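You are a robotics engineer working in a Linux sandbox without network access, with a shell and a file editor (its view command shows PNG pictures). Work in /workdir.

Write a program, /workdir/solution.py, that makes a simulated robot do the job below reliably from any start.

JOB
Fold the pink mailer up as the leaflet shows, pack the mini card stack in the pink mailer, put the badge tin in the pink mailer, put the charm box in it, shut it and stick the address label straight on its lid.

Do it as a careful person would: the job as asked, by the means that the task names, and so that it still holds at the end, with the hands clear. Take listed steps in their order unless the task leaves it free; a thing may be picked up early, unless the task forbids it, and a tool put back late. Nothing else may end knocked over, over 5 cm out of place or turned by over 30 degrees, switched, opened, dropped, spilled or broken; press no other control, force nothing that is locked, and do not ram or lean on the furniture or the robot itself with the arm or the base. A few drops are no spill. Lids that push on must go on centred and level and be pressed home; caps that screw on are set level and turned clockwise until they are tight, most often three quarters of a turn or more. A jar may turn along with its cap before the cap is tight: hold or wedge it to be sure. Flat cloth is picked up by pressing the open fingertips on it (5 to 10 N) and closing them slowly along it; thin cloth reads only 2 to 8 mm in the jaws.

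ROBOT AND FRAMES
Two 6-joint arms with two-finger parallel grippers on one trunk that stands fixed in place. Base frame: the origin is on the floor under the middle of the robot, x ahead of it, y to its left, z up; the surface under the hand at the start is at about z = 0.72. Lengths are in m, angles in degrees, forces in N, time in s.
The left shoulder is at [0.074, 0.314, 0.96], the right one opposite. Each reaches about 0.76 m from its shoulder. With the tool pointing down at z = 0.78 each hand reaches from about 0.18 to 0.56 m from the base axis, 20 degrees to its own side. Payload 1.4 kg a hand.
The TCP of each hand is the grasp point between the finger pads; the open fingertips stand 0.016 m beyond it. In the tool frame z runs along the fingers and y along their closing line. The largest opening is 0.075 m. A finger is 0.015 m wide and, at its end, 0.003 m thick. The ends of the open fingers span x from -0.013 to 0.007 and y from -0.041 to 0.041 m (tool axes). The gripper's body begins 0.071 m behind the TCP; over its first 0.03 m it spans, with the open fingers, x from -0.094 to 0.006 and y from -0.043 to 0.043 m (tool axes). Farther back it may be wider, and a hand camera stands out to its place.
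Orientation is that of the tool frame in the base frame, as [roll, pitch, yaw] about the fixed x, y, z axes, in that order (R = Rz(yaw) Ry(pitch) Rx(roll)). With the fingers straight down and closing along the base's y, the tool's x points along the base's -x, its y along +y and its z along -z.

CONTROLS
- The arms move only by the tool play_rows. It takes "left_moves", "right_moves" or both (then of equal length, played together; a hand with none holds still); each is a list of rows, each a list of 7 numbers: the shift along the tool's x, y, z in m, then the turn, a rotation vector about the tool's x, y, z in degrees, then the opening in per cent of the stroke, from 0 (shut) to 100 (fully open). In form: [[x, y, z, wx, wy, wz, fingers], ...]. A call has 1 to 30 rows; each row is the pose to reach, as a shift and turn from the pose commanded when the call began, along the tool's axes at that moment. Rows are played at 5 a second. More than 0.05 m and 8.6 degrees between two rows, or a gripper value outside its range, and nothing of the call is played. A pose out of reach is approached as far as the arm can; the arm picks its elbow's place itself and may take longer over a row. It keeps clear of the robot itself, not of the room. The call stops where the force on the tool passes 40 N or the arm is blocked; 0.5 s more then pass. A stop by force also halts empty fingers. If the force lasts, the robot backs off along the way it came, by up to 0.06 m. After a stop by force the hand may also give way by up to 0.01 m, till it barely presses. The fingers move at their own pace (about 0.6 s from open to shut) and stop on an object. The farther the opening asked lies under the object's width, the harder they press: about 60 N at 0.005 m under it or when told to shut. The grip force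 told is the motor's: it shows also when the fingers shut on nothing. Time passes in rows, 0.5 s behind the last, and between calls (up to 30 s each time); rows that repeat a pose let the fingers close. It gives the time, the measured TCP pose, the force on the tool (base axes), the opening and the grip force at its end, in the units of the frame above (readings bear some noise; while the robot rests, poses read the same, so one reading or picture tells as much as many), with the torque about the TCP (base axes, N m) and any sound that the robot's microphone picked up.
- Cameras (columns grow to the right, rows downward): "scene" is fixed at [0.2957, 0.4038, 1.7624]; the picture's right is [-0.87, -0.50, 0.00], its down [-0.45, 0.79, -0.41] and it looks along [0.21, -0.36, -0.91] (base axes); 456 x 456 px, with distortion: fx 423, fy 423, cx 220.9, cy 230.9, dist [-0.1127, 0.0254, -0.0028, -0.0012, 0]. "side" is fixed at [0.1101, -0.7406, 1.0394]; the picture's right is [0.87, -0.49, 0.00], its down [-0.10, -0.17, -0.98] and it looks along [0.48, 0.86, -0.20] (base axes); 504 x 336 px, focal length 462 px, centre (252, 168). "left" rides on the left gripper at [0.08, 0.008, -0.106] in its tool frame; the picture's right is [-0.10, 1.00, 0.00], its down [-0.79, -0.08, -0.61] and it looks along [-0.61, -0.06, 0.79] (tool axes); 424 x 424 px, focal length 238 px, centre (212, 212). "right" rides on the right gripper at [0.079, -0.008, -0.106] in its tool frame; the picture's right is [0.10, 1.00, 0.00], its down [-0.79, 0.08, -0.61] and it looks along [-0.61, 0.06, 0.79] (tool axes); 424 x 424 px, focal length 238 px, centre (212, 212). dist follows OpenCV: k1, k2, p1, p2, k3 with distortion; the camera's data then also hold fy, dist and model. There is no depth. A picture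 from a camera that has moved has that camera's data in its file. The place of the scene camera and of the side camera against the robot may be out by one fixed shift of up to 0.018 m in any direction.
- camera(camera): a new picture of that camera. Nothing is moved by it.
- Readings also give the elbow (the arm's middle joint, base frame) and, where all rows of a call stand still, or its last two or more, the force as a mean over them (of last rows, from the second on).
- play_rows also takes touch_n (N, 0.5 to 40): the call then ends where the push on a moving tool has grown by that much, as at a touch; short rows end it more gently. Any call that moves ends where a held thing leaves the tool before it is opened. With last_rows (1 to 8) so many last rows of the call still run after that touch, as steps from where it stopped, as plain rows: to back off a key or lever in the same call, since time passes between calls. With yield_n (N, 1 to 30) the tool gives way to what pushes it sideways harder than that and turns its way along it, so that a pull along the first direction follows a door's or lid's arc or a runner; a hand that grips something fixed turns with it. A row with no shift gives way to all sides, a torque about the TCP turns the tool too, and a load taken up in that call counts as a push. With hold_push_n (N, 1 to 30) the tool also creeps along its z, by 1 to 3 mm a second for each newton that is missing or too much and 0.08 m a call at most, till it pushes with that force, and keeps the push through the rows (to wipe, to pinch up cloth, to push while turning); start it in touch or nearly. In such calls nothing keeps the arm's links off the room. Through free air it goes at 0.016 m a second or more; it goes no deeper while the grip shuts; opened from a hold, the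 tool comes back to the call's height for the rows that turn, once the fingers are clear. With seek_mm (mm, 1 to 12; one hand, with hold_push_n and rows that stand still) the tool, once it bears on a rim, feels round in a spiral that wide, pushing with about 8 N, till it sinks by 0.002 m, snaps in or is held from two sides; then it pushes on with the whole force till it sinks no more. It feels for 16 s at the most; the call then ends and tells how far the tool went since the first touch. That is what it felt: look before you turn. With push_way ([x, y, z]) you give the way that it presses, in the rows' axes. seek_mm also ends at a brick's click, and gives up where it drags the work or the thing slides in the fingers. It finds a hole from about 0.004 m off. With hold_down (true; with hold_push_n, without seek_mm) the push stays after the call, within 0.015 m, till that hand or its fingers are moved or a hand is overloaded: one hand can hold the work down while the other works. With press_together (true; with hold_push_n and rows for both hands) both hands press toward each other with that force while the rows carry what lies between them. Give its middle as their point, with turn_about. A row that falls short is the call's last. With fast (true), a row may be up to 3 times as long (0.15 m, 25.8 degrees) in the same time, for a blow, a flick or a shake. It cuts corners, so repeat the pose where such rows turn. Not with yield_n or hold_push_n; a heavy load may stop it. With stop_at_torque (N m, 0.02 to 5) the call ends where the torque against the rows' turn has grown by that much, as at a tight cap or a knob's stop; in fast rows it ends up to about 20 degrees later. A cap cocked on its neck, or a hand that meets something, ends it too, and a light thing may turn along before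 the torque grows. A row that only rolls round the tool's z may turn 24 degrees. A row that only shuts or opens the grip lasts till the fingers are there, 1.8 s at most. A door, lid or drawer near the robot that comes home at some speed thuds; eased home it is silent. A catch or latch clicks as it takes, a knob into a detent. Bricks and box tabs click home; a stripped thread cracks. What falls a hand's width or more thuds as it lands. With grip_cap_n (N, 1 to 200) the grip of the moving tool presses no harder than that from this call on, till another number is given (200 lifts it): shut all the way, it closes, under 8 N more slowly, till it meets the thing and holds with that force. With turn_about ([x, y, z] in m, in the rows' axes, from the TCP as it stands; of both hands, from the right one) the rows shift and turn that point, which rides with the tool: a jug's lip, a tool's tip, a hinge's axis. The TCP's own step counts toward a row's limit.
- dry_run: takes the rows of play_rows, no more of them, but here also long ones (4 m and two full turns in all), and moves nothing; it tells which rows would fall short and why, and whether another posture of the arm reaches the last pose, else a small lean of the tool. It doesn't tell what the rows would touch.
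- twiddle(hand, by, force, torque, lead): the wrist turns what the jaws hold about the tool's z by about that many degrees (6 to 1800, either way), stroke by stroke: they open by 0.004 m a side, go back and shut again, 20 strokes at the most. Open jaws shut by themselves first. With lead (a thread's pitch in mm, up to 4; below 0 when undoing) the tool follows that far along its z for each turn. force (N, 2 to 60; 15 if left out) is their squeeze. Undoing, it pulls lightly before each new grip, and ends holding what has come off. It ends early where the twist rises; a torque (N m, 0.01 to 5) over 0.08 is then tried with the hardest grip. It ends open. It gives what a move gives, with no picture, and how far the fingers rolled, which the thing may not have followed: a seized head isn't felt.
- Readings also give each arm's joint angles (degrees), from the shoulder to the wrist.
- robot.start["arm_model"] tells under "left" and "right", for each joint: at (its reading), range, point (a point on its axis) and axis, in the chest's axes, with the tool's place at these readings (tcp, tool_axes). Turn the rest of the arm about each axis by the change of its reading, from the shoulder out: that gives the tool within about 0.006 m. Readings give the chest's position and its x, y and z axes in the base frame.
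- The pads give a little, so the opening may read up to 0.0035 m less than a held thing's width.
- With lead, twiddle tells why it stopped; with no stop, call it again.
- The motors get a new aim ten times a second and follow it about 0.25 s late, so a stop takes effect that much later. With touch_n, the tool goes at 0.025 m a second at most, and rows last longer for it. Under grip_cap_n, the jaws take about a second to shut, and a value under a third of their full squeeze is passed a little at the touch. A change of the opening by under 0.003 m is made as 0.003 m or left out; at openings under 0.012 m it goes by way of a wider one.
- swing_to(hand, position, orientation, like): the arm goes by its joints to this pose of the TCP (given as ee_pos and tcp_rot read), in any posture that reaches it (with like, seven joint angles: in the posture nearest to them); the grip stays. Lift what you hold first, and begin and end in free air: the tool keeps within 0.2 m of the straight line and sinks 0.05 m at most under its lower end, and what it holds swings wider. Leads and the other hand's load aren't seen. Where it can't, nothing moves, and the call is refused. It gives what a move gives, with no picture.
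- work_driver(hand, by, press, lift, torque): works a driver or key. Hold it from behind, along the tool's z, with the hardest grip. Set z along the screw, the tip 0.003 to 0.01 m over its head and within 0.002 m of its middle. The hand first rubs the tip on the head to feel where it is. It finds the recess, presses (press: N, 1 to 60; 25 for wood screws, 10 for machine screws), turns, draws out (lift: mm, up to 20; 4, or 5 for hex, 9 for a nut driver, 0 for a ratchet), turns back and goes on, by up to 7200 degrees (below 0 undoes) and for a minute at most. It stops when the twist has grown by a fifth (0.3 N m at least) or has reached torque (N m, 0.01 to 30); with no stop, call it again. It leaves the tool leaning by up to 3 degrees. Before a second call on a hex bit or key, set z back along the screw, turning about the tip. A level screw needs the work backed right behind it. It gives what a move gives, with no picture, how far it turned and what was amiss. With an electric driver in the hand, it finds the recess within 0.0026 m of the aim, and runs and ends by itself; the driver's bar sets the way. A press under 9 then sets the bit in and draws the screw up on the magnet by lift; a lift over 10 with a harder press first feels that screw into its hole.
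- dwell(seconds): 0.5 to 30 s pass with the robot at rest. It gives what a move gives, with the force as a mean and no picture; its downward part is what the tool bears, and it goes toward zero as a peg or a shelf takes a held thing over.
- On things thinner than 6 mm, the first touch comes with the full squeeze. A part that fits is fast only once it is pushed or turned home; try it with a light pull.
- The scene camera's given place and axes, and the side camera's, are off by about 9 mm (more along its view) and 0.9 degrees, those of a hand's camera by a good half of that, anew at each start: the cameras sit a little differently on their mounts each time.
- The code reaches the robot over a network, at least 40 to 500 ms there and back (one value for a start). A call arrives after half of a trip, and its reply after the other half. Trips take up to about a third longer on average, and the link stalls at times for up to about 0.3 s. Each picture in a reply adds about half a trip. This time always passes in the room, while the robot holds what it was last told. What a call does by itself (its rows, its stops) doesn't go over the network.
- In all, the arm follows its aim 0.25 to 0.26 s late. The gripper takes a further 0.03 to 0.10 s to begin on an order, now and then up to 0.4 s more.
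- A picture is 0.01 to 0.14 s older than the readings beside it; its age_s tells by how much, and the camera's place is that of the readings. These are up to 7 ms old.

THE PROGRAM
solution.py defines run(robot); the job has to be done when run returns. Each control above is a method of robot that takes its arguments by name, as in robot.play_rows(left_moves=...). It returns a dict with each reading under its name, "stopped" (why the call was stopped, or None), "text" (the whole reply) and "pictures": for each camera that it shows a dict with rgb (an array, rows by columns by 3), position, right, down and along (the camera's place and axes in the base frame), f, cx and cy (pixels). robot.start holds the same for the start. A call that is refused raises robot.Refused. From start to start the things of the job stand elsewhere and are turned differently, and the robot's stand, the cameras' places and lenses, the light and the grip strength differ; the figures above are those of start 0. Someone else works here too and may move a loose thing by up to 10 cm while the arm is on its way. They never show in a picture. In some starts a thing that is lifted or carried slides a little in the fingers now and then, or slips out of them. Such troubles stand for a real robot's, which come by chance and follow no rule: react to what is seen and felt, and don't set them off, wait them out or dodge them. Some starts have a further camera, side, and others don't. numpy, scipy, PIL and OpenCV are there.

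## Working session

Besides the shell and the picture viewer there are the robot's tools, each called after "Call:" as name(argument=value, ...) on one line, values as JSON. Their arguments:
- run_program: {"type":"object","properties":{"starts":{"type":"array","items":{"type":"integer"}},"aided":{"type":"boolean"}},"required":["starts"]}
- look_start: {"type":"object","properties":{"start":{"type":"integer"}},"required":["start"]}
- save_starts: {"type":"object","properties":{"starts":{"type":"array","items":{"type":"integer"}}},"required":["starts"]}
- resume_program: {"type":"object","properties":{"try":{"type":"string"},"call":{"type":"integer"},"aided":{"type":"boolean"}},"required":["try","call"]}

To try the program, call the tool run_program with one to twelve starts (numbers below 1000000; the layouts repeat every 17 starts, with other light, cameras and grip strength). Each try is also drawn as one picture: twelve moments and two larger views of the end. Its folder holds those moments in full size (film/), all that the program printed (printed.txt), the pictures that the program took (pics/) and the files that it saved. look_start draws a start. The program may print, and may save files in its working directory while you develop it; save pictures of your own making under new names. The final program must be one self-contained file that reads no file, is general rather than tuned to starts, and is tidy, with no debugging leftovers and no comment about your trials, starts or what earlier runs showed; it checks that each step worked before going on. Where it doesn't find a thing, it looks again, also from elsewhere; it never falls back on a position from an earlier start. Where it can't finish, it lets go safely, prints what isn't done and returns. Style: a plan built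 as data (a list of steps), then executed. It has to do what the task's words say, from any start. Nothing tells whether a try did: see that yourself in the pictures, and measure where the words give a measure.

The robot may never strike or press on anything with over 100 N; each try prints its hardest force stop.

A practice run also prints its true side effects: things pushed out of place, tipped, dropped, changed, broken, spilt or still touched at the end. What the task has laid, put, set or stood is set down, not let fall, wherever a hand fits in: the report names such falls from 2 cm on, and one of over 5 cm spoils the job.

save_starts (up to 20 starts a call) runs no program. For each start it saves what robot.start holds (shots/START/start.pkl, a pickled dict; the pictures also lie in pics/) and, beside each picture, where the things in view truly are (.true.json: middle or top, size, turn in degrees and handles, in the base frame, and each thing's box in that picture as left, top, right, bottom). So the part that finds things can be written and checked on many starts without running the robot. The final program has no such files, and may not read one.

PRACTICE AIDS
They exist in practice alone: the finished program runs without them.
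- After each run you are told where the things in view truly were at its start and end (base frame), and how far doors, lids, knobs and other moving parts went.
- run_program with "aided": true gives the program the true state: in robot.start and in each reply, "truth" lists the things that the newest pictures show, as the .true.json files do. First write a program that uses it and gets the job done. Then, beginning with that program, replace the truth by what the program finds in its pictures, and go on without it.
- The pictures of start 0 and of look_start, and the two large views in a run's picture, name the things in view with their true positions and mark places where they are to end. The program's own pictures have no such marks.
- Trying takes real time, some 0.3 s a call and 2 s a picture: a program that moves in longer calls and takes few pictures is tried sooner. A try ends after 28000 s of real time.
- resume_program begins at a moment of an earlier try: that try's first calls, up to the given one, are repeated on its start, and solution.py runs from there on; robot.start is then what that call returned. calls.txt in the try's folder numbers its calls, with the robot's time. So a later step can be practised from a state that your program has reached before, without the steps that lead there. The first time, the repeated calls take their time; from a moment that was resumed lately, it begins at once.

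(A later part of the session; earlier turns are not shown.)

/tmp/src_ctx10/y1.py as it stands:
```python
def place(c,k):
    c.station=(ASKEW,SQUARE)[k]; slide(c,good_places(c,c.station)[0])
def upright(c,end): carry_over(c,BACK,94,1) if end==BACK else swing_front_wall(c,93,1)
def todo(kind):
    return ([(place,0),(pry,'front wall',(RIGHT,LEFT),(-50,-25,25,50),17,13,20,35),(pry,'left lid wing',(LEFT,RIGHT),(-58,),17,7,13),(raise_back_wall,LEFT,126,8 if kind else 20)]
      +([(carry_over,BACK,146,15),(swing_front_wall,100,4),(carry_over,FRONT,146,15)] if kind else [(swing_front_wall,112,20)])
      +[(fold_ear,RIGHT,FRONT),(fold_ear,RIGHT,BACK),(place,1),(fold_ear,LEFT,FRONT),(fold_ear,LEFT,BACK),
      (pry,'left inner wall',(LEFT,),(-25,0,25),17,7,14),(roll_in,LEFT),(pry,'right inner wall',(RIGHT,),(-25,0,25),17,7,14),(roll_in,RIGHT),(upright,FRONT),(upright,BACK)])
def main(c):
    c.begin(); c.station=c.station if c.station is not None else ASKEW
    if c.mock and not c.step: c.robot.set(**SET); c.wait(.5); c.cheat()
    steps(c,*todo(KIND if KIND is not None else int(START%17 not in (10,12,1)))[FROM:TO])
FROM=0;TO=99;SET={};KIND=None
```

```bash
cd /workdir; cat src/x_dev.py src/y1.py src/y4.py; cat dev/r2.py
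```

```text
# ---- development only
import os, pickle, sys, time
np.set_printoptions(precision=1, suppress=True, linewidth=200)
OUT=open('out.txt','w')
def say(*a): print(*a,file=OUT); OUT.flush()
START=int(os.getcwd().split('start')[-1]) if 'start' in os.getcwd() else 0
CAL={6:{LEFT:[.2,.3,.3,2.9,-.1,1.8,17.6,2.9,-5,-.3,-.9,-.1],RIGHT:[-.9,.2,0,.9,-2,-2.8,3.9,2.9,-3.4,.1,-.8,-.2]}}
short=lambda n:''.join(w[0] for w in n.split())
LONG={short(n):n for n in PANELS}
def ang(**a): return {LONG[k]:v for k,v in a.items()}
KEEP=None
class Dev(Cell):
    told=0; n=0; t=0; G=np.eye(4); step=None
    def __init__(s,robot):
        s.mock=type(robot).__name__=='Sim'; s.truth={}
        if s.mock: globals().update(JOINT_SAG=np.zeros(6),JOINT_PLAY=np.zeros(6))
        if robot.start['time_s']>1 and not s.mock:
            import glob
            for f in sorted(glob.glob(f'/workdir/runs/*_start{START}/ck_*.pkl'),reverse=True):
                d=pickle.load(open(f,'rb'))
                if abs(d['t']-robot.start['time_s'])<.01: break
            else: raise SystemExit('no checkpoint')
            blank=pickle.load(open(f'/workdir/shots/{START%17}/start.pkl','rb')); Cell.__init__(s,type('R',(),{'start':blank})); s.robot=robot
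            arms=d.pop('arms'); m=d.pop('mailer'); s.blocks={k:Block(*v) for k,v in d.pop('blocks').items()}; s.__dict__.update(d); s.mailer=Mailer(*m); say('resumed',f,s.step)
            for k in SIDE: s.arms[k].__dict__.update(arms[k])
        else: Cell.__init__(s,robot)
        s.note(robot.start)
    def checkpoint(s,step):
        s.step=step
        if s.mock: return
        s.wait(.5); d={k:v for k,v in s.__dict__.items() if k not in('robot',)}
        d.update(arms={k:a.__dict__ for k,a in s.arms.items()},mailer=(s.mailer.pose,s.mailer.angles),blocks={k:(b.pose,b.size) for k,b in s.blocks.items()})
        pickle.dump(d,open(f'ck_{s.n:04d}.pkl','wb')); say(f'CHECKPOINT #{s.n} t{s.t:.0f} {step}')
    def looked(s,p,m,a,doubts):
        t=s.true_mailer(); d=six_of(inv(t.pose)@m.pose)
        say(f'   look #{s.n} {len(a)} {a.mean() if len(a) else 0:.2f} d{d} moved{six_of(inv(s.mailer.pose)@m.pose)[[0,1,5]]} ±{doubts["pose"]:.1f} '+' '.join(f"{short(n)}={m.angles[n]:.0f}±{v:.0f}({t.angles[n]:.0f})" for n,v in doubts.items() if n!='pose' and(v>1.5 or abs(m.angles[n]-t.angles[n])>2 or abs(m.angles[n]-s.mailer.angles[n])>2)))
        im=p.rgb.copy(); im[p.hidden>0]=im[p.hidden>0]*.8+(0,0,30); im=cv2.resize(im.astype('uint8'),None,fx=1.5,fy=1.5,interpolation=cv2.INTER_CUBIC)[...,::-1].copy()
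        e=visible_edges(p,m); o,c=edge_offsets(p,e,3)
        for q,oo,cc in zip(e.pixels,o,c): cv2.circle(im,tuple(int(v) for v in ((q+.5)*1.5-.5)*8),9,(0,160,0) if cc>.4 and abs(oo)<1.5 else (0,255,255) if cc>.4 else (0,0,255),-1,cv2.LINE_AA,3)
        cv2.imwrite(f'look_{s.n:04d}.jpg',im); pickle.dump(dict(rgb=p.rgb.astype('uint8'),hidden=np.packbits(p.hidden>0),pose=p.pose,focal=p.focal,centre=p.centre,distortion=p.distortion,guess=(s.mailer.pose,s.mailer.angles),found=(m.pose,m.angles),true=(t.pose,t.angles)),open(f'look_{s.n:04d}.pkl','wb'))
    def note(s,r):
        s.fresh=set()
        for t in r.get('truth') or []: n=t['name'].replace('pink mailer ',''); s.truth[n]=t; s.fresh.add(n)
        s.t=r.get('time_s',s.t)
    def call(s,c,**k):
        r=Cell.call(s,c,**k); s.n+=1; s.note(r)
        if TEXT: say('TEXT',s.n,[k for k in r if not k.startswith(('left_','right_'))],[l for l in r['text'].split('\n') if not l.startswith(('left_','right_','chest','time_s'))])
        if r.get('sound'): say('   SOUND #%d'%s.n,r['sound'])
        if r.get('stopped') or any('out of reach' in k for k in r): say('   STOP #%d'%s.n,r.get('stopped'),[r[k] for k in r if 'out of reach' in k])
        return r
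    def true_mailer(s):
        m=s.truth['pink mailer']; return Mailer(s.G@flat_pose(1000*m['centre'][0],1000*m['centre'][1],m['yaw']+90),{n:t['now'] for n,t in s.truth.items() if n in PANELS})
    def cheat(s,*cams):
        for c in cams: s.call('camera',camera=c)
        s.mailer=s.true_mailer()
    def show(s,tag,side=None,cam=None,pt=FINGERTIP):
        if cam: s.call('camera',camera=cam)
        m=s.truth['pink mailer']; o=f'#{s.n} t{s.t:.0f} {tag}'
        if side:
            a=s.arms[side]; B=inv(s.mailer.pose); o+=f' tip{apply(B@a.pose,pt)} err{apply(B@a.pose,pt)-apply(B@a.target,pt)} F{B[:3,:3]@a.load} w{a.width:.1f} lag {np.linalg.norm(six_of(inv(a.reading)@a.command).reshape(2,3),axis=1).round()}'
        say(o,'|',np.array(m['centre'])*1000,round(m['yaw']+90,1),m['tilt'],' '.join(f"{short(n)}{'' if n in s.fresh else '~'}={t['now']:.{0 if abs(t['now'])>9 else 1}f}" for n,t in s.truth.items() if 'now' in t and abs(t['now'])>.45))
    def thread(s,side,stages,alike=0): return s.planned(Cell.thread,side,stages,alike)
    def route(s,side,goal,opening):
        t=time.time(); r=Cell.route(s,side,goal,opening)
        if VERBOSE and time.time()-t>1.5: say(f'   route {SIDE[side]} {time.time()-t:.1f}s',len(r))
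        return r
    def planned(s,f,side,stages,*a):
        t=time.time()
        try: r=f(s,side,stages,*a)
        except Trouble:
            say('   NO WAY',SIDE[side],np.r_[s.mailer.pose[:2,3],heading_of(s.mailer.pose)].round())
            for j,st in enumerate(stages if VERBOSE>1 and not s.told else []):
                s.told=1
                q,room=s.arms[side].solve(st.poses); k=(room>1)&np.isfinite(st.cost)
                if not k.any(): say('    ',j,'unreachable',room.max().round(1)); continue
                M=s.margins(side,q[k],pick(st,k)); w=np.min(list(M.values()),0); i=w.argmax(); say('    ',j,'reach',k.sum(),'free',(w>-12).sum(),{n:round(v[i]) for n,v in M.items() if v[i]<0})
            raise
        if VERBOSE:
            w={}; rooms=[]; A=[]
            for j,st in enumerate(picks(stages,r)):
                q,room=s.arms[side].solve(st.poses); rooms.append(room)
                for n,v in s.margins(side,q,st).items():
                    if v<w.get(n,(-1,))[0]: w[n]=(round(float(v)),j)
                R=(inv(flat_pose(0,0,heading_of(s.mailer.pose)))@st.poses)[:3,:3] if s.mailer else st.poses; tw,ln=atan(R[1,2],R[0,2]),np.degrees(np.arccos(np.clip(-R[2,2],-1,1))); U=inv(attitude(0,tw,ln))[:3,:3]@R
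                a=f'{wrap(-atan(U[1,0],U[0,0])):.0f}/{tw:.0f}/{ln:.0f}'
                if VERBOSE>2: say('     ',j,q.round(0),room.round(0),a)
                if not A or A[-1]!=a: A.append(a)
            say(f'   {f.__name__} {SIDE[side]} {time.time()-t:.1f}s room {min(rooms):.0f} effort {s.effort:.0f}',w,' '.join(A if VERBOSE>1 else A[:1]+A[1:][-1:]))
        return r
    def observe(s,tag='',*a,**k):
        if not s.mock: s.call('camera',camera='scene')
        guess=s.mailer; true=s.true_mailer()
        s.mailer=Mailer(true.pose,{**(guess.angles if guess else {}),**{n:a for n,a in true.angles.items() if n in s.fresh}}); s.show(tag)
    def trace(s,tag,side=None,cam=None,pt=FINGERTIP):
        if VERBOSE: s.show(tag,side,None if s.mock else cam,pt)
    def begin(s):
        if s.step: return
        s.cheat()
        for k in SIDE: s.park(k)
        if s.mock:
            for n,(P,) in pickle.load(open('/workdir/dev/places.pkl','rb'))[s.robot.layout].items(): note_place(s,n,P)
            if not CALIBRATE: return
        def surv():
            p=photograph(s)
            for n in THINGS:
                miss=survey(s,p,[n]); t=s.truth.get(n); P=s.places.get(n)
                say('   ',n,round(p.rating,2),miss or np.r_[P[:2,3],heading_of(P)],t and not miss and np.r_[(inv(s.G)@P)[:2,3]-1000*np.array(t['centre'][:2]),wrap(heading_of(P)-t['yaw']-90*(n=='address label'),180)])
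        if not s.mock: surv()
        calibrate(s); s.G=s.mailer.pose@inv(s.true_mailer().pose)
        if not s.mock: surv()
        say('L',s.arms[LEFT].errors,'\nR',s.arms[RIGHT].errors,'\nG',six_of(inv(s.true_mailer().pose)@s.G@s.true_mailer().pose)); s.checkpoint('calibrated')
real_look=look
def look(c,side=None,choices=(),moved=14.0):
    if c.mock and not CALIBRATE: c.cheat(); return None
    try: d=real_look(c,side,choices,moved)
    except Trouble:
        if not RESCUE: raise
        say('   LOOK FAILED'); d=photograph(c,side)
    if RESCUE:
        t=c.true_mailer(); e=six_of(inv(t.pose)@c.mailer.pose); bad={n:a for n,a in t.angles.items() if n in c.fresh and abs(a-c.mailer.angles[n])>8}
        if bad: say('   RESCUE',{short(n):(round(c.mailer.angles[n]),a) for n,a in bad.items()}); c.mailer=c.mailer.folded(bad)
        if np.abs(e).max()>7: say('   RESCUE',e); c.mailer=c.mailer.folded({},t.pose)
    return d
real_locate=locate
def locate(p,thing,near,ranges):
    c=CELL
    if not c.mock: return real_locate(p,thing,near,ranges)
    name=[n for n in THINGS if THINGS[n] is thing][0]; t=c.truth[name]; p.rating=1; h=heading_of(near)
    return flat_pose(1000*t['centre'][0],1000*t['centre'][1],h+wrap(t['yaw']+90*(name==LABEL)-h,180)*(ranges[2]>0),near[2,3])
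def found(s,p,name,pose):
    t=s.truth.get(name); say(f'   found #{s.n}',name,round(p.rating,2),pose is not None and t and np.r_[(inv(s.G)@pose)[:2,3]-1000*np.array(t['centre'][:2]),wrap(heading_of(inv(s.G)@pose)-t['yaw']-90*(name=='address label'),180)])
def things(s):
    B=inv(s.true_mailer().pose)@s.G
    say('   things',*[f"{short(n)}{apply(B,1000*np.array(t['centre'])).round()} {wrap(t['yaw']+heading_of(B),180):.0f}/{t['tilt']:.0f}" for n,t in s.truth.items() if n in ITEMS+(LABEL,)])
Dev.found=found; Dev.things=things
def steps(c,*todo):
    names=[' '.join([t[0].__name__]+[str(a) for a in t[1:3] if not isinstance(a,tuple)]) for t in todo]
    for n,t in list(zip(names,todo))[names.index(c.step)+1 if c.step in names else 0:]:
        for attempt in range(2):
            say('>>',n)
            try: t[0](c,*t[1:]); break
            except Trouble as e:
                say('   TROUBLE',e)
                if attempt and not GOON: raise
                for k in SIDE: c.arms[k].burden=EMPTY
                for k in SIDE:
                    with suppress(Trouble): c.arms[k].target[2,3]<930 and lift_off(c,k,min(max(c.arms[k].width+8,20),OPEN),80)
                c.observe('recovered')
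                for k in SIDE:
                    with suppress(Trouble): c.park(k)
                c.observe('recovered')
        c.show('done'); t[0] in (pack,lay_label,press_label,shut_lid) and c.things(); c.checkpoint(n)
GOON=1; RESCUE=1; VERBOSE=1; TEXT=0; CALIBRATE=0
def run(robot):
    import traceback
    global CELL
    CELL=c=Dev(robot)
    try: main(c)
    except Exception: say(''.join(traceback.format_exc().splitlines(True)[-7:]))
def place(c,k):
    c.station=(ASKEW,SQUARE)[k]; slide(c,good_places(c,c.station)[0])
def upright(c,end):
    A=c.true_mailer().angles
    if min(A[n] for s in SIDE for n in chain(s) if 'outer' in n)<80: return
    if end==FRONT and START%17 in (4,14): swing_front_wall(c,68,1); c.observe('probe')
    if c.mailer.angles[END[end]+' wall']<80: carry_over(c,BACK,94,1) if end==BACK else swing_front_wall(c,93,1)
def guard(c,k):
    A=c.true_mailer().angles
    if (min(A[n] for s in SIDE for n in chain(s) if 'outer' in n) if k==0 else A['lid'])<78: raise SystemExit
def todo(kind):
    return ([(place,0),(pry,'front wall',(RIGHT,LEFT),(-50,-25,25,50),17,13,20,35),(pry,'left lid wing',(LEFT,RIGHT),(-58,),17,7,13),(raise_back_wall,LEFT,126,8 if kind else 20)]
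      +([(carry_over,BACK,146,15),(swing_front_wall,100,4),(carry_over,FRONT,146,15)] if kind else [(swing_front_wall,112,20)])
      +[(fold_ear,RIGHT,FRONT),(fold_ear,RIGHT,BACK),(place,1),(fold_ear,LEFT,FRONT),(fold_ear,LEFT,BACK),
      (pry,'left inner wall',(LEFT,),(-25,0,25),17,7,14),(hoist,LEFT),(roll_in,LEFT),(pry,'right inner wall',(RIGHT,),(-25,0,25),17,7,14),(hoist,RIGHT),(roll_in,RIGHT),(upright,FRONT),(upright,BACK),
      *[(pack,n) for n in ITEMS],(fold_wing,LEFT),(fold_wing,RIGHT),(crease_tuck,),(guard,0),(shut_lid,),(guard,1),(lay_label,),(press_label,)])
def main(c):
    c.begin(); c.station=c.station if c.station is not None else ASKEW
    if c.mock and not c.step: c.robot.set(**SET); c.wait(.5); c.cheat()
    steps(c,*todo(KIND if KIND is not None else int(START%17 not in (10,12,1)))[FROM:TO])
FROM=0;TO=99;SET={};KIND=None
def pinched(c,side,nods=None):
    planner=lambda side: plan_work(c,side,rolling(c.mailer,side),2,side_pins(c.mailer,side))
    work=begin(c,planner(side))
    c.follow(side,work[:2],pace=9)
    c.follow(side,work[2:7],pace=8); c.trace('roll',side,'scene')
    c.follow(side,work[7:9],pace=8); c.trace('roll',side,'scene')
    c.follow(side,work[9:10],pace=8); c.trace('roll',side,'scene')
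    c.move(side,Way(None,36),rest=1)
    attempt(c.move,side,Way(work[10].poses,36)); c.trace('roll',side,'scene')
    attempt(c.move,side,Way(shift(z=-10)@work[10].poses)); c.trace('deeper',side,'scene')
    c.move(side,Way(None,0),rest=6,grip_cap_n=14); c.trace('pinch14',side,'scene')
    c.mailer=c.mailer.folded({**chain(side,90,180),**{f'{SIDE[side]} {e} ear':90 for e in END.values()}})
def shove(c,side,end,top=94):
    wall=END[end]+' wall'
    st=carrying_over(c.mailer,side,end,top)
    st+=[st[-1]._replace(force=st[-1].force*F/np.linalg.norm(st[-1].force[:3])) for F in (4,)]
    work=picks(st,c.thread(side,st,2))
    c.travel(side,work[0].poses,0); c.follow(side,work[:2],pace=9); c.follow(side,work[2:],pace=6,rest=2); c.trace('shove',side,'scene')
    c.mailer=c.mailer.folded({wall:88})
    c.follow(side,[s._replace(force=FREE) for s in work[-3::-1]],pace=12); c.trace('left',side,'scene')
def ridge(c,side):
    A=flat_pose(0,0,heading_of(c.mailer.pose),0)@ATTITUDES[-ATTITUDES[:,2,2]>cos(61)]
    down=np.concatenate([skimming(A,apply(c.mailer.pose,vec(x,-side*84,69))) for x in (-40,-30,30,40)])
    T=tuple(carried_by(f'{SIDE[-side]} outer wall'))+tuple(f'{SIDE[-side]} {e} ear' for e in END.values())
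    st=Stage(down,0,c.mailer,T,8*(1+down[:,2,2])+4*(1-(down[:,:3,0]@c.mailer.pose[:3,1])**2),wrench(-25*UP))
    st=c.choose(side,[st._replace(poses=shift(z=25)@down,force=FREE),st])
    c.travel(side,st[0].poses,0)
    c.move(side,Way(st[1].poses),pace=4,rest=1); c.trace('on',side,'scene')
    c.move(-side,Way(None,12),rest=2,grip_cap_n=200); c.trace('loose',-side,'scene')
    for F in (10,18,25,31,36):
        c.move(side,Way(None,None,wrench(-F*UP)),rest=4,pace=4); c.trace(f'press{F}',side,'scene')
        if c.sounds: break
    c.move(side,Way(None),Way(st[0].poses),pace=8); c.trace('off',side,'scene')
def attempt(f,*a):
    try: f(*a)
    except Trouble as e: say('   TROUBLE',e)
def wiggle(c,side):
    grip=c.arms[side].target
    for cap in (60,18):
        if c.sounds: return
        c.move(side,Way(None,0),rest=5,grip_cap_n=cap); c.trace(f'pinch{cap}',side,'scene')
        for tag,way in (('down',Way(grip,None,wrench(-14*UP))),('rock+',Way(grip@about(FINGERTIP,turn(0,10)))),('rock-',Way(grip@about(FINGERTIP,turn(0,-10))))):
            if c.sounds: return
            c.move(side,way,rest=2,pace=4); c.trace(tag,side,'scene'); c.move(side,Way(grip),pace=4)
def main(c):
    c.begin(); c.sounds=[]
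    if c.mock and not c.step: c.robot.set(**SET); c.wait(.5); c.cheat()
    c.mailer=c.mailer.folded({n:a for n,a in c.true_mailer().angles.items() if n in chain(LEFT)})
    attempt(carry_over,c,BACK,94,1); c.show('BW')
    attempt(carry_over,c,FRONT,94,1); c.show('FW'); c.checkpoint('upright')
    pinched(c,LEFT)
    attempt(wiggle,c,LEFT)
    if not c.sounds:
        c.move(LEFT,Way(None,0,wrench(-6*UP)),pace=4,grip_cap_n=10)
        lift_off(c,RIGHT); c.trace('held',LEFT,'scene')
        attempt(shove,c,RIGHT,FRONT)
    c.move(LEFT,Way(None,26),rest=1,grip_cap_n=200); c.trace('open',LEFT,'scene')
    lift_off(c,LEFT); c.park(LEFT); c.park(RIGHT); c.trace('end',None,'scene'); c.checkpoint('rolled')
SET=dict(fw=72,bw=67,llw=10,rfe=84,rbe=80,lfe=83,lbe=81,low=44,liw=45)
"""r2.py case... ; case = python dict args: mu,peak,my,dy,dz,W,ch,G,hoist"""
import sys,os,io,contextlib,re; sys.path.insert(0,os.path.dirname(os.path.abspath(__file__)))
from multiprocessing import Pool
def one(case):
    k=dict(mu=.7,peak=.15,my=1,dy=0,dz=0,W=(93,92),ch=((44,82),(1,11),(24,50)),G={},hoist=0,side=1,film=0,pose=(.4,-.056,6.6),log=None); k.update(eval('dict(%s)'%case))
    os.environ.update(PEAK=str(k['peak']),MY=str(k['my']))
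    from loc2 import Sim,program,np
    s=Sim(6,pose=k['pose'],mu_table=.45,mu_finger=k['mu']); G=program('6','x_dev.py'); G.update(k['G']); s.filming=k['film']; s.log=k['log']
    G['say']=lambda *a: None; c=G['CELL']=G['Dev'](s); c.begin(); c.station=G['SQUARE']; side=k['side']; p='lr'[side<0]
    ch=((0,7),(0,7),(20,48)) if k['hoist'] else k['ch']
    s.set(fw=(k['W'][0],140),bw=(k['W'][1],140),rfe=88,rbe=88,lfe=88,lbe=88,llw=10,**dict(zip((p+'ow',p+'wt',p+'iw'),ch))); c.wait(1); c.cheat()
    def look(c,*a,**kw): c.cheat(); c.mailer=c.mailer.folded({},c.mailer.pose@G['shift'](0,side*k['dy'],k['dz'])) if c.arms[-side].force.any() else c.mailer
    G['look']=look; o=[]; S=G['SIDE'][side]
    def trace(tag,*a):
        A=s.ang(); o.append('/'.join('%.0f'%A[S+x] for x in(' outer wall',' wall top',' inner wall'))+('*' if c.sounds else '')+(' e%.0f'%e if (e:=max(A[S+' front ear'],A[S+' back ear']))>95 else ''))
    c.trace=trace; A=s.ang(); o.append('W%.0f,%.0f'%(A['front wall'],A['back wall']))
    try:
        if k['hoist']: G['hoist'](c,side); o.append('|')
        G['roll_in'](c,side)
    except G['Trouble'] as e: o.append(str(e)[:50])
    A=s.ang(); t=s.truth()[0]; o.append('W%.0f,%.0f mv%.0f'%(A['front wall'],A['back wall'],1000*np.hypot(t['centre'][0]-k['pose'][0],t['centre'][1]-k['pose'][1])))
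    if s.film: s.sheet('/workdir/v/a.png')
    return f'{case:28s} '+' '.join(o)
if __name__=='__main__':
    with Pool(2) as p:
        for r in p.imap(one,sys.argv[1:]): print(r,flush=True)
```

```bash
cd /workdir; cat dev/sim.py
```

```text
"""Local stand-in for the robot: my own rough model, for trying paths before the real simulator."""
import numpy as np, mujoco as mj, pickle, json, glob, cv2, sys, os, copy
from scipy.spatial.transform import Rotation as Rot
from scipy.spatial import ConvexHull
HERE=os.path.dirname(os.path.abspath(__file__))
exec(open(HERE+'/lib0.py').read().split('class Bot')[0]); exec(open(HERE+'/kin.py').read())
KP=np.array([80,80,80,20,20,20.]); KV=np.array([5,5,5,1.5,1.5,1.5]); DEAD=np.array([.27,.68,.42,.4,.5,.4])
STIFF=float(os.environ.get('STIFF',1)); SOLREF=float(os.environ.get('SOLREF',.005)); HEAVY=float(os.environ.get('HEAVY',8)); T=0.0029; H=('left','right'); DT=0.002
f=lambda v:' '.join('%.6g'%x for x in np.ravel(v))
def quat(R): return f(np.roll(Rot.from_matrix(R).as_quat(),1))
def truth_of(s):
    D={}
    for p in glob.glob(f'{HERE}/../shots/{s}/pics/*.true.json'):
        d=json.load(open(p))
        for t in (d if isinstance(d,list) else d.get('things',d)): D[t['name']]=t
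    return D
def rect(a0,a1,w): return [(a0,-w),(a1,-w),(a1,w),(a0,w)]
# name: parent, hinge place in parent (u,v), turn of u axis, outline (u out from hinge, v along it) in mm, hinge length
def panels():
    P={'base':(None,(0,0),0,rect(-51.5,51.5,88.2),0)}
    P['front wall']=('base',(-51.5,0),180,rect(0,62.5,84.9),170)
    P['back wall']=('base',(51.5,0),0,rect(0,63.3,84.9),170)
    P['lid']=('back wall',(63.3,0),0,rect(0,99.8,77.3),154)
    P['tuck flap']=('lid',(99.8,0),0,[(0,-72.5),(38.5,-72.5),(50.5,-67.5),(55.5,-55.5),(55.5,55.5),(50.5,67.5),(38.5,72.5),(0,72.5)],148)
    for n,s in(('left',1),('right',-1)):
        ear=[(0,3.3),(43,3.3),(47,7),(47,44.8),(21.2,59.7),(0,59.7)]
        P[n+' front ear']=('front wall',(0,-s*84.9),-s*90,[(u,s*v) for u,v in ear],58)
        P[n+' back ear']=('back wall',(0,s*84.9),s*90,[(u,-s*v) for u,v in ear],58)
        P[n+' outer wall']=('base',(0,s*88.25),s*90,rect(0,63,53),103)
        P[n+' wall top']=(n+' outer wall',(63,0),0,rect(0,7,49),100)
        P[n+' inner wall']=(n+' wall top',(7,0),0,[(0,-49),(60.4,-46),(60.4,46),(0,49)],96)
        P[n+' lid wing']=('lid',(0,s*77.3),s*90,[(u,-s*v) for u,v in[(0,.8),(12,5.4),(24,11.2),(38,23.6),(53.4,43.6),(53.4,73.3),(0,92.5)]],93)
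    return P
PAN=panels()
def finger(sg):
    a=[(x,sg*y,0.016-h) for h,x,y in[(0,-.005,0),(0,.007,0),(0,-.005,.003),(0,.007,.003),(.041,-.031,0),(.041,-.031,.006),(.041,.007,0),(.041,.007,.0145)]]
    b=[(x,sg*y,0.016-h) for h,x,y in[(.041,-.031,0),(.041,-.031,.006),(.041,.007,0),(.041,.007,.0145),(.06,-.084,0),(.06,-.084,.005),(.07,-.094,0),(.07,-.094,.006),(.07,.007,0),(.07,.007,.022)]]
    return a,b
def hands_model(ch,h):
    """Capsules (link index, a, b, radius) in the model's reference posture."""
    p=ch.pt; t=lambda *v: ch.tcp+ch.R0@A(*v); up=np.cross(ch.ax[2],p[3]-p[2]); up/=np.linalg.norm(up); up*=np.sign(up[2]); cy=.008 if h=='left' else -.008
    return [(1,p[1],p[2],.036),(2,p[2]+0.03*up,p[3],.033),(3,p[3]-.012*ch.ax[3],p[3]+.012*ch.ax[3],.033),(3,p[4]-.012*ch.ax[4],p[4]+.01*ch.ax[4],.031),(4,t(-.044,0,-.2),t(-.044,0,-.15),.03),(5,t(-.044,0,-.15),t(-.044,0,-.105),.03),(5,t(-.02,cy,-.125),t(.07,cy,-.112),.005),(5,t(.08,cy,-.106),t(.088,cy,-.115),.014)]
sh=lambda n:n[0]+n.split('_',1)[1] if '_f1' in n or '_f-' in n or '_cap' in n or 'rail' in n else ''.join(w[0] for w in n.split('_')) if '_' in n else n
class Refused(Exception): pass
class Sim:
    Refused=Refused
    def __init__(s,layout=6,pose=None,err=0,seed=0,mu_table=0.6,mu_card=0.4,mu_finger=1.0,items=True):
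        s.layout=layout; s.S0=S=pickle.load(open(f'{HERE}/../shots/{layout}/start.pkl','rb')); s.T0=TR=truth_of(layout); s.rng=np.random.default_rng(seed)
        s.ch={h:Chain(S['arm_model'][h],np.array(S['chest position'])) for h in H}
        m=TR['pink mailer']; x,y,az=pose or (m['centre'][0],m['centre'][1],m['yaw']+90)
        meshes=[]; s.col={}
        def mesh(n,v): meshes.append(f'<mesh name="{n}" vertex="{f(v)}"/>'); return n
        def body(n):
            par,(u,v),tn,poly,L=PAN[n]; k=n.replace(' ','_')
            g=mesh(k,[(a/1e3,b/1e3,z) for a,b in poly for z in(-T/2,T/2)])
            kids=''.join(body(c) for c in PAN if PAN[c][0]==n)
            geo=f'<geom name="{k}" class="card" type="mesh" mesh="{g}"/>'
            if len(poly)==4 and 'inner' not in n: geo=f'<geom name="{k}" class="card" type="box" pos="{(poly[0][0]+poly[1][0])/2e3} 0 0" size="{(poly[1][0]-poly[0][0])/2e3} {poly[2][1]/1e3} {T/2}"/>'
            if par is None: return f'<body name="{k}" pos="{x} {y} {0.72+T/2}" euler="0 0 {az}" gravcomp="{1-1/HEAVY}"><freejoint name="box"/>{geo}{kids}</body>'
            K=0.0017*57.3*L/100
            return f'<body name="{k}" pos="{u/1e3} {v/1e3} 0" euler="0 0 {tn}" gravcomp="{1-1/HEAVY}"><joint name="{k}" axis="0 -1 0" range="-30 174" stiffness="{K}" damping="{K*0.04}" frictionloss="{K/57.3}" armature="1e-5" solreffriction="0.004 1" solimpfriction="0.99 0.999 0.001"/>{geo}{kids}</body>'
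        arms=''; act=''; eq=''
        for h in H:
            ch=s.ch[h]; caps=hands_model(ch,h); o=''; prev=np.zeros(3)
            for i in range(6):
                o+=f'<body name="{h}{i}" pos="{f(ch.pt[i]-prev)}" gravcomp="1"><inertial pos="{f((ch.pt[min(i+1,5)]-ch.pt[i])/2)}" mass="{[.2,1.3,.9,.45,.35,.4][i]}" diaginertia=".002 .002 .002"/><joint name="{h}{i}" axis="{f(ch.ax[i])}" armature="{.032 if i<3 else .004}" frictionloss="{KP[i]*np.radians(DEAD[i])}" solimpfriction="0.99 0.999 0.001" solreffriction="0.004 1"/>'
                for j,(k,a,b,r) in enumerate(caps):
                    if k==i: o+=f'<geom name="{h}_cap{j}" class="arm" type="capsule" fromto="{f(a-ch.pt[i])} {f(b-ch.pt[i])}" size="{r}"/>'
                prev=ch.pt[i]; act+=f'<position joint="{h}{i}" kp="{KP[i]}" kv="{KV[i]}"/>'
            o+=f'<body name="{h}_tool" pos="{f(ch.tcp-prev)}" quat="{quat(ch.R0)}" gravcomp="1"><inertial pos="-.04 0 -.08" mass=".1" diaginertia="1e-4 1e-4 1e-4"/><geom name="{h}_rail" class="arm" type="mesh" mesh="{mesh(h+"rail",[(a,b,c) for a in(-.094,.006) for b in(-.043,.043) for c in(-.054,-.084)])}"/>'
            for sg in(1,-1):
                o+=f'<body name="{h}_f{sg}" gravcomp="1"><inertial pos="0 0 -.03" mass=".07" diaginertia="5e-5 5e-5 5e-5"/><joint name="{h}_f{sg}" type="slide" axis="0 {sg} 0" range="0 .0375" armature=".5"/>'+''.join(f'<geom name="{h}_f{sg}_{j}" class="arm" type="mesh" mesh="{mesh(f"{h}f{sg}{j}",v)}"/>' for j,v in enumerate(finger(sg)))+'</body>'
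            arms+=o+'</body>'*7
            eq+=f'<joint joint1="{h}_f1" joint2="{h}_f-1" solref=".004 1" solimp=".99 .999 .001"/>'
        for h in H: act+=f'<position name="{h}g" joint="{h}_f1" kp="48000" kv="400" forcerange="-120 120"/>'
        room='<geom name="table" class="room" type="box" pos=".65 0 .7" size=".6 .9 .02" rgba=".72 .6 .42 1"/><geom name="beam" class="room" type="box" pos=".055 0 .85" size=".11 .4 .025" rgba=".2 .2 .2 1"/>'
        if 'address label' in TR:
            l=TR['address label']; room+=f'<body pos="{f(l["centre"][:2])} .757" euler="0 0 {l["yaw"]+90}"><geom name="feeder" class="room" type="box" pos=".044 0 0" size=".06 .059 .037" rgba=".2 .22 .25 1"/><geom name="label" contype="0" conaffinity="0" class="room" type="box" pos="0 0 .038" size=".039 .027 .0005" rgba="1 1 1 1"/></body>'
        s.items=[]
        for n,c in(('mini card stack','.9 .9 .85'),('badge tin','.9 .75 .1'),('charm box','.4 .2 .6')):
            if items and n in TR:
                t=TR[n]; z=np.array(t['size'])/2; s.items.append(n)
                g=f'type="cylinder" size="{z[0]} {z[2]}"' if 'tin' in n else f'type="box" size="{f(z)}"'
                room+=f'<geom class="room" type="box" pos="{f(t["centre"][:2])} .723" euler="0 0 {t["yaw"]}" size=".055 .05 .003" rgba=".15 .25 .45 1"/><body name="{n}" pos="{f(t["centre"])}" euler="0 0 {t["yaw"]}"><freejoint/><geom name="{n}" {g} mass=".04" contype="2" conaffinity="7" friction="{mu_card}" rgba="{c} 1"/></body>'
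        ex=''.join(f'<exclude body1="{a}" body2="{b}"/>' for a,b in[('back_wall','left_lid_wing'),('back_wall','right_lid_wing'),('left_outer_wall','left_inner_wall'),('right_outer_wall','right_inner_wall')])
        xml=f'''<mujoco><option timestep="{DT}" integrator="implicitfast" cone="elliptic" impratio="20"><flag multiccd="enable"/></option>
        <default><geom solref="{SOLREF} 1" solimp=".99 .999 .0003" condim="3"/>
        <default class="card"><geom density="{110*HEAVY}" contype="2" conaffinity="7" friction="{mu_card}" rgba=".88 .6 .7 1"/></default>
        <default class="room"><geom contype="1" conaffinity="6" friction="{mu_table}"/></default>
        <default class="arm"><geom contype="4" conaffinity="3" friction="{mu_finger} .005" condim="4" mass="0" rgba=".15 .15 .16 1"/></default></default>
        <worldbody>{room}{body('base')}{arms}</worldbody><asset>{''.join(meshes)}</asset><contact>{ex}</contact><equality>{eq}</equality><actuator>{act}</actuator></mujoco>'''
        s.m=M=mj.MjModel.from_xml_string(xml); s.d=D=mj.MjData(M)
        for n in PAN: M.body_invweight0[M.body(n.replace(' ','_')).id]*=STIFF
        s.hn=[n for n in PAN if n!='base']; s.hq=np.array([M.joint(n.replace(' ','_')).qposadr[0] for n in s.hn]); s.rest=np.zeros(len(s.hn)); s.mx=np.full(len(s.hn),7.); s.My=np.array([PAN[n][4] for n in s.hn])*1e-3*float(os.environ.get('MY',1)); s.hj=np.array([M.joint(n.replace(' ','_')).id for n in s.hn])
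        M.dof_frictionloss[M.jnt_dofadr[s.hj]]=.1*s.My; M.dof_damping[M.jnt_dofadr[s.hj]]=.06*s.My; s.peak=float(os.environ.get('PEAK',.15))
        s.qa={h:np.array([M.joint(f'{h}{i}').qposadr[0] for i in range(6)]) for h in H}
        s.off={h:s.rng.normal(size=6)*err*A(.3,.4,.6,1.2,1.2,1.5) for h in H}
        s.aim={h:s.ch[h].at.copy() for h in H}; s.flt={h:s.aim[h].copy() for h in H}; s.cmd={h:s.ch[h].fk(s.aim[h]) for h in H}; s.g={h:100. for h in H}; s.gf=dict(s.g); s.cap={h:60 for h in H}
        for h in H:
            D.qpos[s.qa[h]]=np.radians(s.off[h])
            for sg in(1,-1): D.joint(f'{h}_f{sg}').qpos=.0375
        s.latched=set(); s.hits={}; s.n=0; s.film=[]; s.filming=0; s.near={}; s.verbose=True; s.polys=None
        s.cams={c:{k:v for k,v in S['pictures'][c].items() if k!='rgb'} for c in('scene','side') if c in S['pictures']}
        s.step(0.1); s.start=s.reply(); s.start['arm_model']=S['arm_model']; s.start['pictures']={h:s.cam(h,False) for h in H}; s.render=True
    # state
    def snap(s): return pickle.dumps(({k:getattr(s,k) for k in('rest','mx','aim','flt','cmd','g','gf','cap','latched','n')},s.d.qpos.copy(),s.d.qvel.copy(),s.d.time))
    def load(s,b):
        k,q,v,t=pickle.loads(b); s.__dict__.update(k); s.d.qpos[:]=q; s.d.qvel[:]=v; s.d.time=t; s.m.qpos_spring[s.hq]=np.radians(s.rest); mj.mj_forward(s.m,s.d); s.step(.02); s.start=s.reply(); s.start['arm_model']=s.S0['arm_model']
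    def set(s,**a):
        for n,v in a.items():
            v,m=v if isinstance(v,tuple) else (v,max(v/.62+7,7) if v>3 else 7); i=[''.join(w[0] for w in x.split()) for x in s.hn].index(n); s.mx[i]=m; s.rest[i]=v-.1*(m-.45*(m-7))*(v>3); s.d.qpos[s.hq[i]]=np.radians(v)
        s.m.qpos_spring[s.hq]=np.radians(s.rest); mj.mj_forward(s.m,s.d)
    def q(s,h): return np.degrees(s.d.qpos[s.qa[h]])+s.ch[h].at-s.off[h]
    def ang(s): return dict(zip(s.hn,np.degrees(s.d.qpos[s.hq])))
    def step(s,t):
        M,D=s.m,s.d
        for _ in range(int(round(t/.02))):
            for k,h in enumerate(H):
                s.flt[h]+=(s.aim[h]-s.flt[h])*.12; D.ctrl[6*k:6*k+6]=np.radians(s.flt[h]-s.ch[h].at+s.off[h])
                s.gf[h]+=np.clip(s.g[h]-s.gf[h],-3.4 if s.gf[h]>20 else -1,3.4); D.ctrl[12+k]=s.gf[h]*.000375; M.actuator_forcerange[12+k,0]=-2*min(30,s.cap[h])
            th=np.degrees(D.qpos[s.hq]); r=s.rest
            s.mx=np.maximum(s.mx,th); gap=s.mx-.45*(s.mx-7); k=.9*s.My*np.interp(s.mx,(7,10.5,16,40,180),(.68,1,1+s.peak,1,1.05))/gap
            r[:]=np.maximum(r,np.where(th>7,th-gap,-99)); r+=np.maximum(0,np.where(th>7,th-.68*gap,-99)-r)*.02/12; r[:]=np.minimum(r,th+np.maximum(.3*gap,8))
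            M.jnt_stiffness[s.hj]=k*57.3
            for n in('left','right'):
                i=[s.hn.index(n+x) for x in(' outer wall',' wall top',' inner wall')]
                if n not in s.latched and abs(th[i[0]]-90)<8 and th[i].sum()>266 and abs(th[i[1]]-90)<float(os.environ.get("CLICK",14)): s.latched.add(n); s.sound='click'
                if n in s.latched: r[i]=90; M.jnt_stiffness[s.hj[i]]=s.My[i]*10
            M.qpos_spring[s.hq]=np.radians(r); mj.mj_step(M,D,10)
            for g1,g2 in D.contact.geom[:D.ncon]:
                if M.geom_contype[g1]==4 or M.geom_contype[g2]==4:
                    a,b=(g1,g2) if M.geom_contype[g1]==4 else (g2,g1); s.hits[(M.geom(a).name,M.geom(b).name or 'mat')]=1
            if getattr(s,'log',None) and s.log[0]<D.time<s.log[1] and int(D.time/s.log[2]+1e-6)!=int((D.time-.02)/s.log[2]+1e-6):
                t=s.truth()[0]; print('  t%.1f'%D.time,(np.array(t['centre'])*1e3).round(0),round(t['yaw']+90),t['tilt'],' '.join(''.join(w[0] for w in n.split())+'=%.0f'%a for n,a in s.ang().items() if abs(a)>3),' '.join('%s:%s=%.0f'%(sh(a),sh(b),v) for (a,b),v in s.contacts().items()))
            if s.filming and int(D.time/s.filming+1e-6)!=int((D.time-.02)/s.filming+1e-6): s.film.append(s.view())
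    def contacts(s,least=1):
        o={}; F=np.zeros(6)
        for i in range(s.d.ncon):
            mj.mj_contactForce(s.m,s.d,i,F); k=tuple(s.m.geom(g).name for g in s.d.contact.geom[i]); o[k]=o.get(k,0)+F[0]
        return {k:round(v,1) for k,v in o.items() if v>least}
    def wrench(s,h):
        J=s.ch[h].fk(s.q(h),True)[2]; return -np.linalg.lstsq(J.T,s.d.actuator_force[6*H.index(h):][:6],rcond=1e-3)[0]
    def clearance(s):
        M=s.m; G={h:[i for i in range(M.ngeom) if M.geom(i).name.startswith(h) and M.geom_contype[i]==4] for h in H}; best=(1,'','')
        pairs=[(a,b) for a in G['left'] for b in G['right']]+[(a,M.geom('beam').id) for h in H for a in G[h] if 'cap0' not in M.geom(a).name]
        for a,b in pairs:
            if np.linalg.norm(s.d.geom_xpos[a]-s.d.geom_xpos[b])-M.geom_rbound[a]-M.geom_rbound[b]>.06: continue
            d=mj.mj_geomDistance(M,s.d,a,b,.1,None)
            if 0!=d<best[0]: best=(round(d,3),M.geom(a).name,M.geom(b).name)
        return best
    def truth(s):
        D=s.d; o=[]
        for n,k in[('pink mailer','base')]+[(n,n) for n in s.items]:
            b=D.body(k); R=b.xmat.reshape(3,3); o.append({'name':n,'centre':b.xpos.round(4).tolist(),'yaw':round(np.degrees(np.arctan2(R[1,0],R[0,0]))-(90 if k=='base' else 0),1),'tilt':round(np.degrees(np.arccos(min(1,R[2,2]))),1),'size':s.T0[n]['size']})
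        for n,a in s.ang().items():
            b=D.body(n.replace(' ','_')); o.append({'name':'pink mailer '+n,'now':round(a,1),'pivot':b.xpos.round(4).tolist(),'axis':(-b.xmat.reshape(3,3)[:,1]).round(3).tolist(),'centre':b.xipos.round(4).tolist()})
        if 'address label' in s.T0: o.append(s.T0['address label'])
        return o
    def reply(s,stopped=None):
        r={'stopped':stopped,'text':'','time_s':round(s.d.time,1),'pictures':{},'truth':s.truth(),'chest position':s.S0['chest position'],'chest axes':s.S0['chest axes']}
        for k,h in enumerate(H):
            q=s.q(h); p,R=s.ch[h].fk(q); w=s.wrench(h)+s.rng.normal(size=6)*A(.5,.5,.5,.02,.02,.02)
            r.update({h+'_ee_pos':p.round(4).tolist(),h+'_tcp_rot':np.round(rpy_of(R),1).tolist(),h+'_contact_force':w[:3].round(1).tolist(),h+'_wrist_torque':w[3:].round(2).tolist(),h+'_grip_width':round(2*s.d.joint(h+'_f1').qpos[0],4),h+'_finger_force':round(abs(s.d.actuator_force[12+k])/2,1),h+'_joint angles':np.insert(q,2,0).round(1).tolist()})
        if s.__dict__.pop('sound',None): r['sound']='a click'
        return r
    def done(s,stopped=None):
        s.n+=1; return s.reply(stopped)
    def note(s,*a):
        if s.verbose: print('   [sim #%d]'%(s.n+1),*a)
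    def check(s):
        c=s.clearance()
        if c[0]<s.near.get('d',1): s.near={'d':c[0],'who':c[1:],'call':s.n+1}
    def play_rows(s,left_moves=None,right_moves=None,fast=False,grip_cap_n=None,touch_n=None):
        rows={h:np.array(v,float) for h,v in zip(H,(left_moves,right_moves)) if v}; n=len(next(iter(rows.values()))); lim=3 if fast else 1
        for h,v in rows.items():
            w=np.vstack([np.zeros(7),v]); dr=[np.degrees((Rot.from_rotvec(np.radians(a[3:6])).inv()*Rot.from_rotvec(np.radians(b[3:6]))).magnitude()) for a,b in zip(w,w[1:])]
            if len(v)!=n or n>30 or np.linalg.norm(np.diff(w[:,:3],axis=0),axis=1).max()>.05*lim or max(dr)>8.6*lim or v[:,6].min()<0 or v[:,6].max()>100: raise Refused('bad rows')
            if grip_cap_n: s.cap[h]=min(60,grip_cap_n)
        s.step(.2); c0=dict(s.cmd); F0={h:s.wrench(h)[:3] for h in rows}; stopped=None; short=None
        for i in range(n):
            qs={}
            for h,v in rows.items():
                p=c0[h][0]+c0[h][1]@v[i,:3]; R=c0[h][1]@fromrv(v[i,3:6]); q,e=s.ch[h].ik(p,R,s.aim[h])
                if e>3e-3 and not short: short=f'{h} row {i+1} short {e:.3f} q {q.round(0)}'; s.note(short)
                qs[h]=(s.aim[h],q); s.cmd[h]=(p,R); s.g[h]=v[i,6]
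            for a in(.5,1):
                for h,(q0,q1) in qs.items(): s.aim[h]=q0+a*(q1-q0)
                s.step(.1)
                for h in rows:
                    if np.linalg.norm(s.wrench(h)[:3])>40 or touch_n and np.linalg.norm(s.wrench(h)[:3]-F0[h])>touch_n: stopped='force on '+h
                if stopped: break
            s.check()
            if stopped:
                s.note('row',i,{h:s.wrench(h).round(1).tolist() for h in H},s.contacts())
                for h in rows: s.aim[h]=s.q(h); s.cmd[h]=s.ch[h].fk(s.aim[h])
                break
        s.step(.5); r=s.done(stopped)
        if short: r['hand out of reach']=short
        return r
    def swing_to(s,hand,position,orientation,like=None):
        p,R=np.array(position),R_of(orientation); q,e=s.ch[hand].ik(p,R,s.aim[hand] if like is None else np.array(like)[[0,1,3,4,5,6]])
        if e>2e-3: q,e=s.ch[hand].ik(p,R)
        if e>2e-3: raise Refused(f'no way there {e:.3f} {q.round(0)}')
        q0=s.aim[hand]; n=int(np.abs(q-q0).max()/5)+5
        for i in range(1,n+1): s.aim[hand]=q0+(q-q0)*(1-np.cos(np.pi*i/n))/2; s.step(.1); s.check()
        s.cmd[hand]=(p,R); s.step(.5); return s.done()
    def dwell(s,seconds): s.step(seconds); return s.done()
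    def cam(s,c,true=True):
        if c not in H: return s.cams[c]
        sg=1 if c=='left' else -1; b=s.d.body(c+'_tool'); p,R=(b.xpos,b.xmat.reshape(3,3)) if true else s.ch[c].fk(s.q(c))
        z=A(-.607,-.06*sg,.792); z/=np.linalg.norm(z); x=A(-.1*sg,1,0); x-=z*(x@z); x/=np.linalg.norm(x)
        return dict(position=p+R@A(.0795,.008*sg,-.106),right=R@x,down=R@np.cross(z,x),along=R@z,f=238,cx=212,cy=212)
    def camera(s,camera):
        s.step(.2); r=s.done()
        if getattr(s,'render',False):
            size={'scene':(456,456),'side':(504,336)}.get(camera,(424,424)); c=dict(s.cam(camera)); c.update(f=2*c['f'],cx=2*c['cx'],cy=2*c['cy']); r['pictures'][camera]=dict(s.cam(camera,False),dist=None,fy=s.cam(camera)['f'],rgb=cv2.resize(s.draw(c,(2*size[0],2*size[1]),skip=camera+'_cap'),size,interpolation=cv2.INTER_AREA))
        else: r['pictures'][camera]=s.cam(camera,False)
        return r
    # drawing
    def shapes(s):
        M=s.m; s.polys=[]
        for i in range(M.ngeom):
            z=M.geom_size[i]; t=M.geom_type[i]; ring=lambda r,h,n=10:[(r*np.cos(a),r*np.sin(a),h) for a in np.arange(n)*2*np.pi/n]
            if t==6: v=np.array([(a,b,c) for a in(-1,1) for b in(-1,1) for c in(-1,1)])*z
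            elif t==5: v=np.array(ring(z[0],z[1],20)+ring(z[0],-z[1],20))
            elif t==3: v=np.array(ring(z[0],z[1]+z[0]*.3,8)+ring(z[0],-z[1]-z[0]*.3,8)+ring(z[0]*.5,z[1]+z[0],8)+ring(z[0]*.5,-z[1]-z[0],8))
            else: k=M.geom_dataid[i]; v=M.mesh_vert[M.mesh_vertadr[k]:][:M.mesh_vertnum[k]].astype(float)
            F=[]
            for e in np.unique(ConvexHull(v).equations.round(4),axis=0):
                w=v[np.abs(v@e[:3]+e[3])<1e-4]
                if len(w)<3: continue
                c=w-w.mean(0); a=c[0]/np.linalg.norm(c[0]); F.append((e[:3],w[np.argsort(np.arctan2(c@np.cross(e[:3],a),c@a))]))
            s.polys.append(F)
    def draw(s,c,size,skip='zzz',edges=False):
        if s.polys is None: s.shapes()
        W,Hh=size; im=np.full((Hh,W,3),90,'uint8'); zb=np.zeros((Hh,W),'float32'); C=np.array([c['right'],c['down'],c['along']],float); o=np.array(c['position'])
        for i,F in enumerate(s.polys):
            nm=s.m.geom(i).name
            if nm.startswith(skip) or(edges and(nm=='beam' or nm[-4:] in('cap0','cap1'))): continue
            R=s.d.geom_xmat[i].reshape(3,3); t=C@(s.d.geom_xpos[i]-o); CR=C@R; col=s.m.geom_rgba[i,:3]*255
            if edges and s.m.geom_contype[i]==4: col=A(90,120,170) if nm.startswith('left') else A(90,160,110)
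            for nrm,w in F:
                v=w@CR.T+t; n=CR@nrm; d=n@v[0]
                if d>=-1e-6 or v[:,2].max()<.02: continue
                if v[:,2].min()<.02:
                    u=[]
                    for a,b in zip(v,np.roll(v,-1,0)):
                        if a[2]>=.02: u.append(a)
                        if(a[2]<.02)!=(b[2]<.02): u.append(a+(b-a)*(.02-a[2])/(b[2]-a[2]))
                    v=np.array(u)
                uv=v[:,:2]/v[:,2:]*c['f']+(c['cx']-.5,c['cy']-.5); x0,y0=np.clip(np.floor(uv.min(0)),0,size).astype(int); x1,y1=np.clip(np.ceil(uv.max(0))+1,0,size).astype(int)
                if x1<=x0 or y1<=y0: continue
                mk=np.zeros((y1-y0,x1-x0),'uint8'); pts=np.round((uv-(x0,y0))*16).astype('int32'); cv2.fillConvexPoly(mk,pts,1,8,4)
                if edges: cv2.polylines(mk,[pts],True,2,1,8,4)
                iz=np.clip(((np.arange(x0,x1)-c['cx'])[None]*n[0]/c['f']+(np.arange(y0,y1)-c['cy'])[:,None]*n[1]/c['f']+n[2])/d,1/v[:,2].max(),1/v[:,2].min())
                k=(mk>0)&(iz>zb[y0:y1,x0:x1]); zb[y0:y1,x0:x1][k]=iz[k]; sh=(A(235,230,225) if col[0]>220 and col[1]<160 and abs(n@CR[:,np.ptp(np.vstack([x for _,x in F]),axis=0).argmin()])<.5 else col)*(.72+.28*((R@nrm)@A(-.35,-.3,.88)))
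                im[y0:y1,x0:x1][k]=sh; im[y0:y1,x0:x1][k&(mk==2)]=sh*(.5 if edges else .9)
        return im
    eye=(-150,35,.62); focus=(0,0,.06); vsize=(330,270)
    def view(s,eye=None,focus=None):
        az,el,dist=eye or s.eye; z=-(rot('z',az)@rot('y',-el))[:,0]; x=np.cross(z,A(0,0,1)); x/=np.linalg.norm(x); b=s.d.body('base').xpos
        t=A(b[0],b[1],.72)+(focus or s.focus); W,Hh=s.vsize
        im=s.draw(dict(position=t-dist*z,right=x,down=np.cross(z,x),along=z,f=W*1.5,cx=W/2,cy=Hh/2),s.vsize,edges=True)
        cv2.putText(im,'#%d %.1fs'%(s.n+1,s.d.time),(3,12),0,.4,(255,255,0)); return im
    def sheet(s,path,ims=None,cols=4,most=16):
        ims=ims or s.film
        if len(ims)>most: ims=[ims[int(round(i))] for i in np.linspace(0,len(ims)-1,most)]
        ims=list(ims)+[ims[0]*0]*(-len(ims)%cols); cv2.imwrite(path,np.vstack([np.hstack(ims[i:i+cols]) for i in range(0,len(ims),cols)])[...,::-1])
if __name__=='__main__':
    import time
    s=Sim(6); t=time.time(); s.dwell(2); print(time.time()-t, sum(s.m.body(n.replace(' ','_')).mass[0] for n in PAN))
    a=s.view((-150,50,.9)); s.set(fw=90,bw=90,rfe=90,rbe=90,lfe=80,lbe=70,row=90,rwt=90,riw=90,low=30,lwt=30,liw=30,rlw=90,llw=90,tf=100); s.step(.5); t=time.time()
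    s.sheet(HERE+'/../v/a.png',[a,s.view(),s.view((-90,10,.9)),s.view((180,85,.6))]); print(time.time()-t, {k:round(v) for k,v in s.ang().items()})
```

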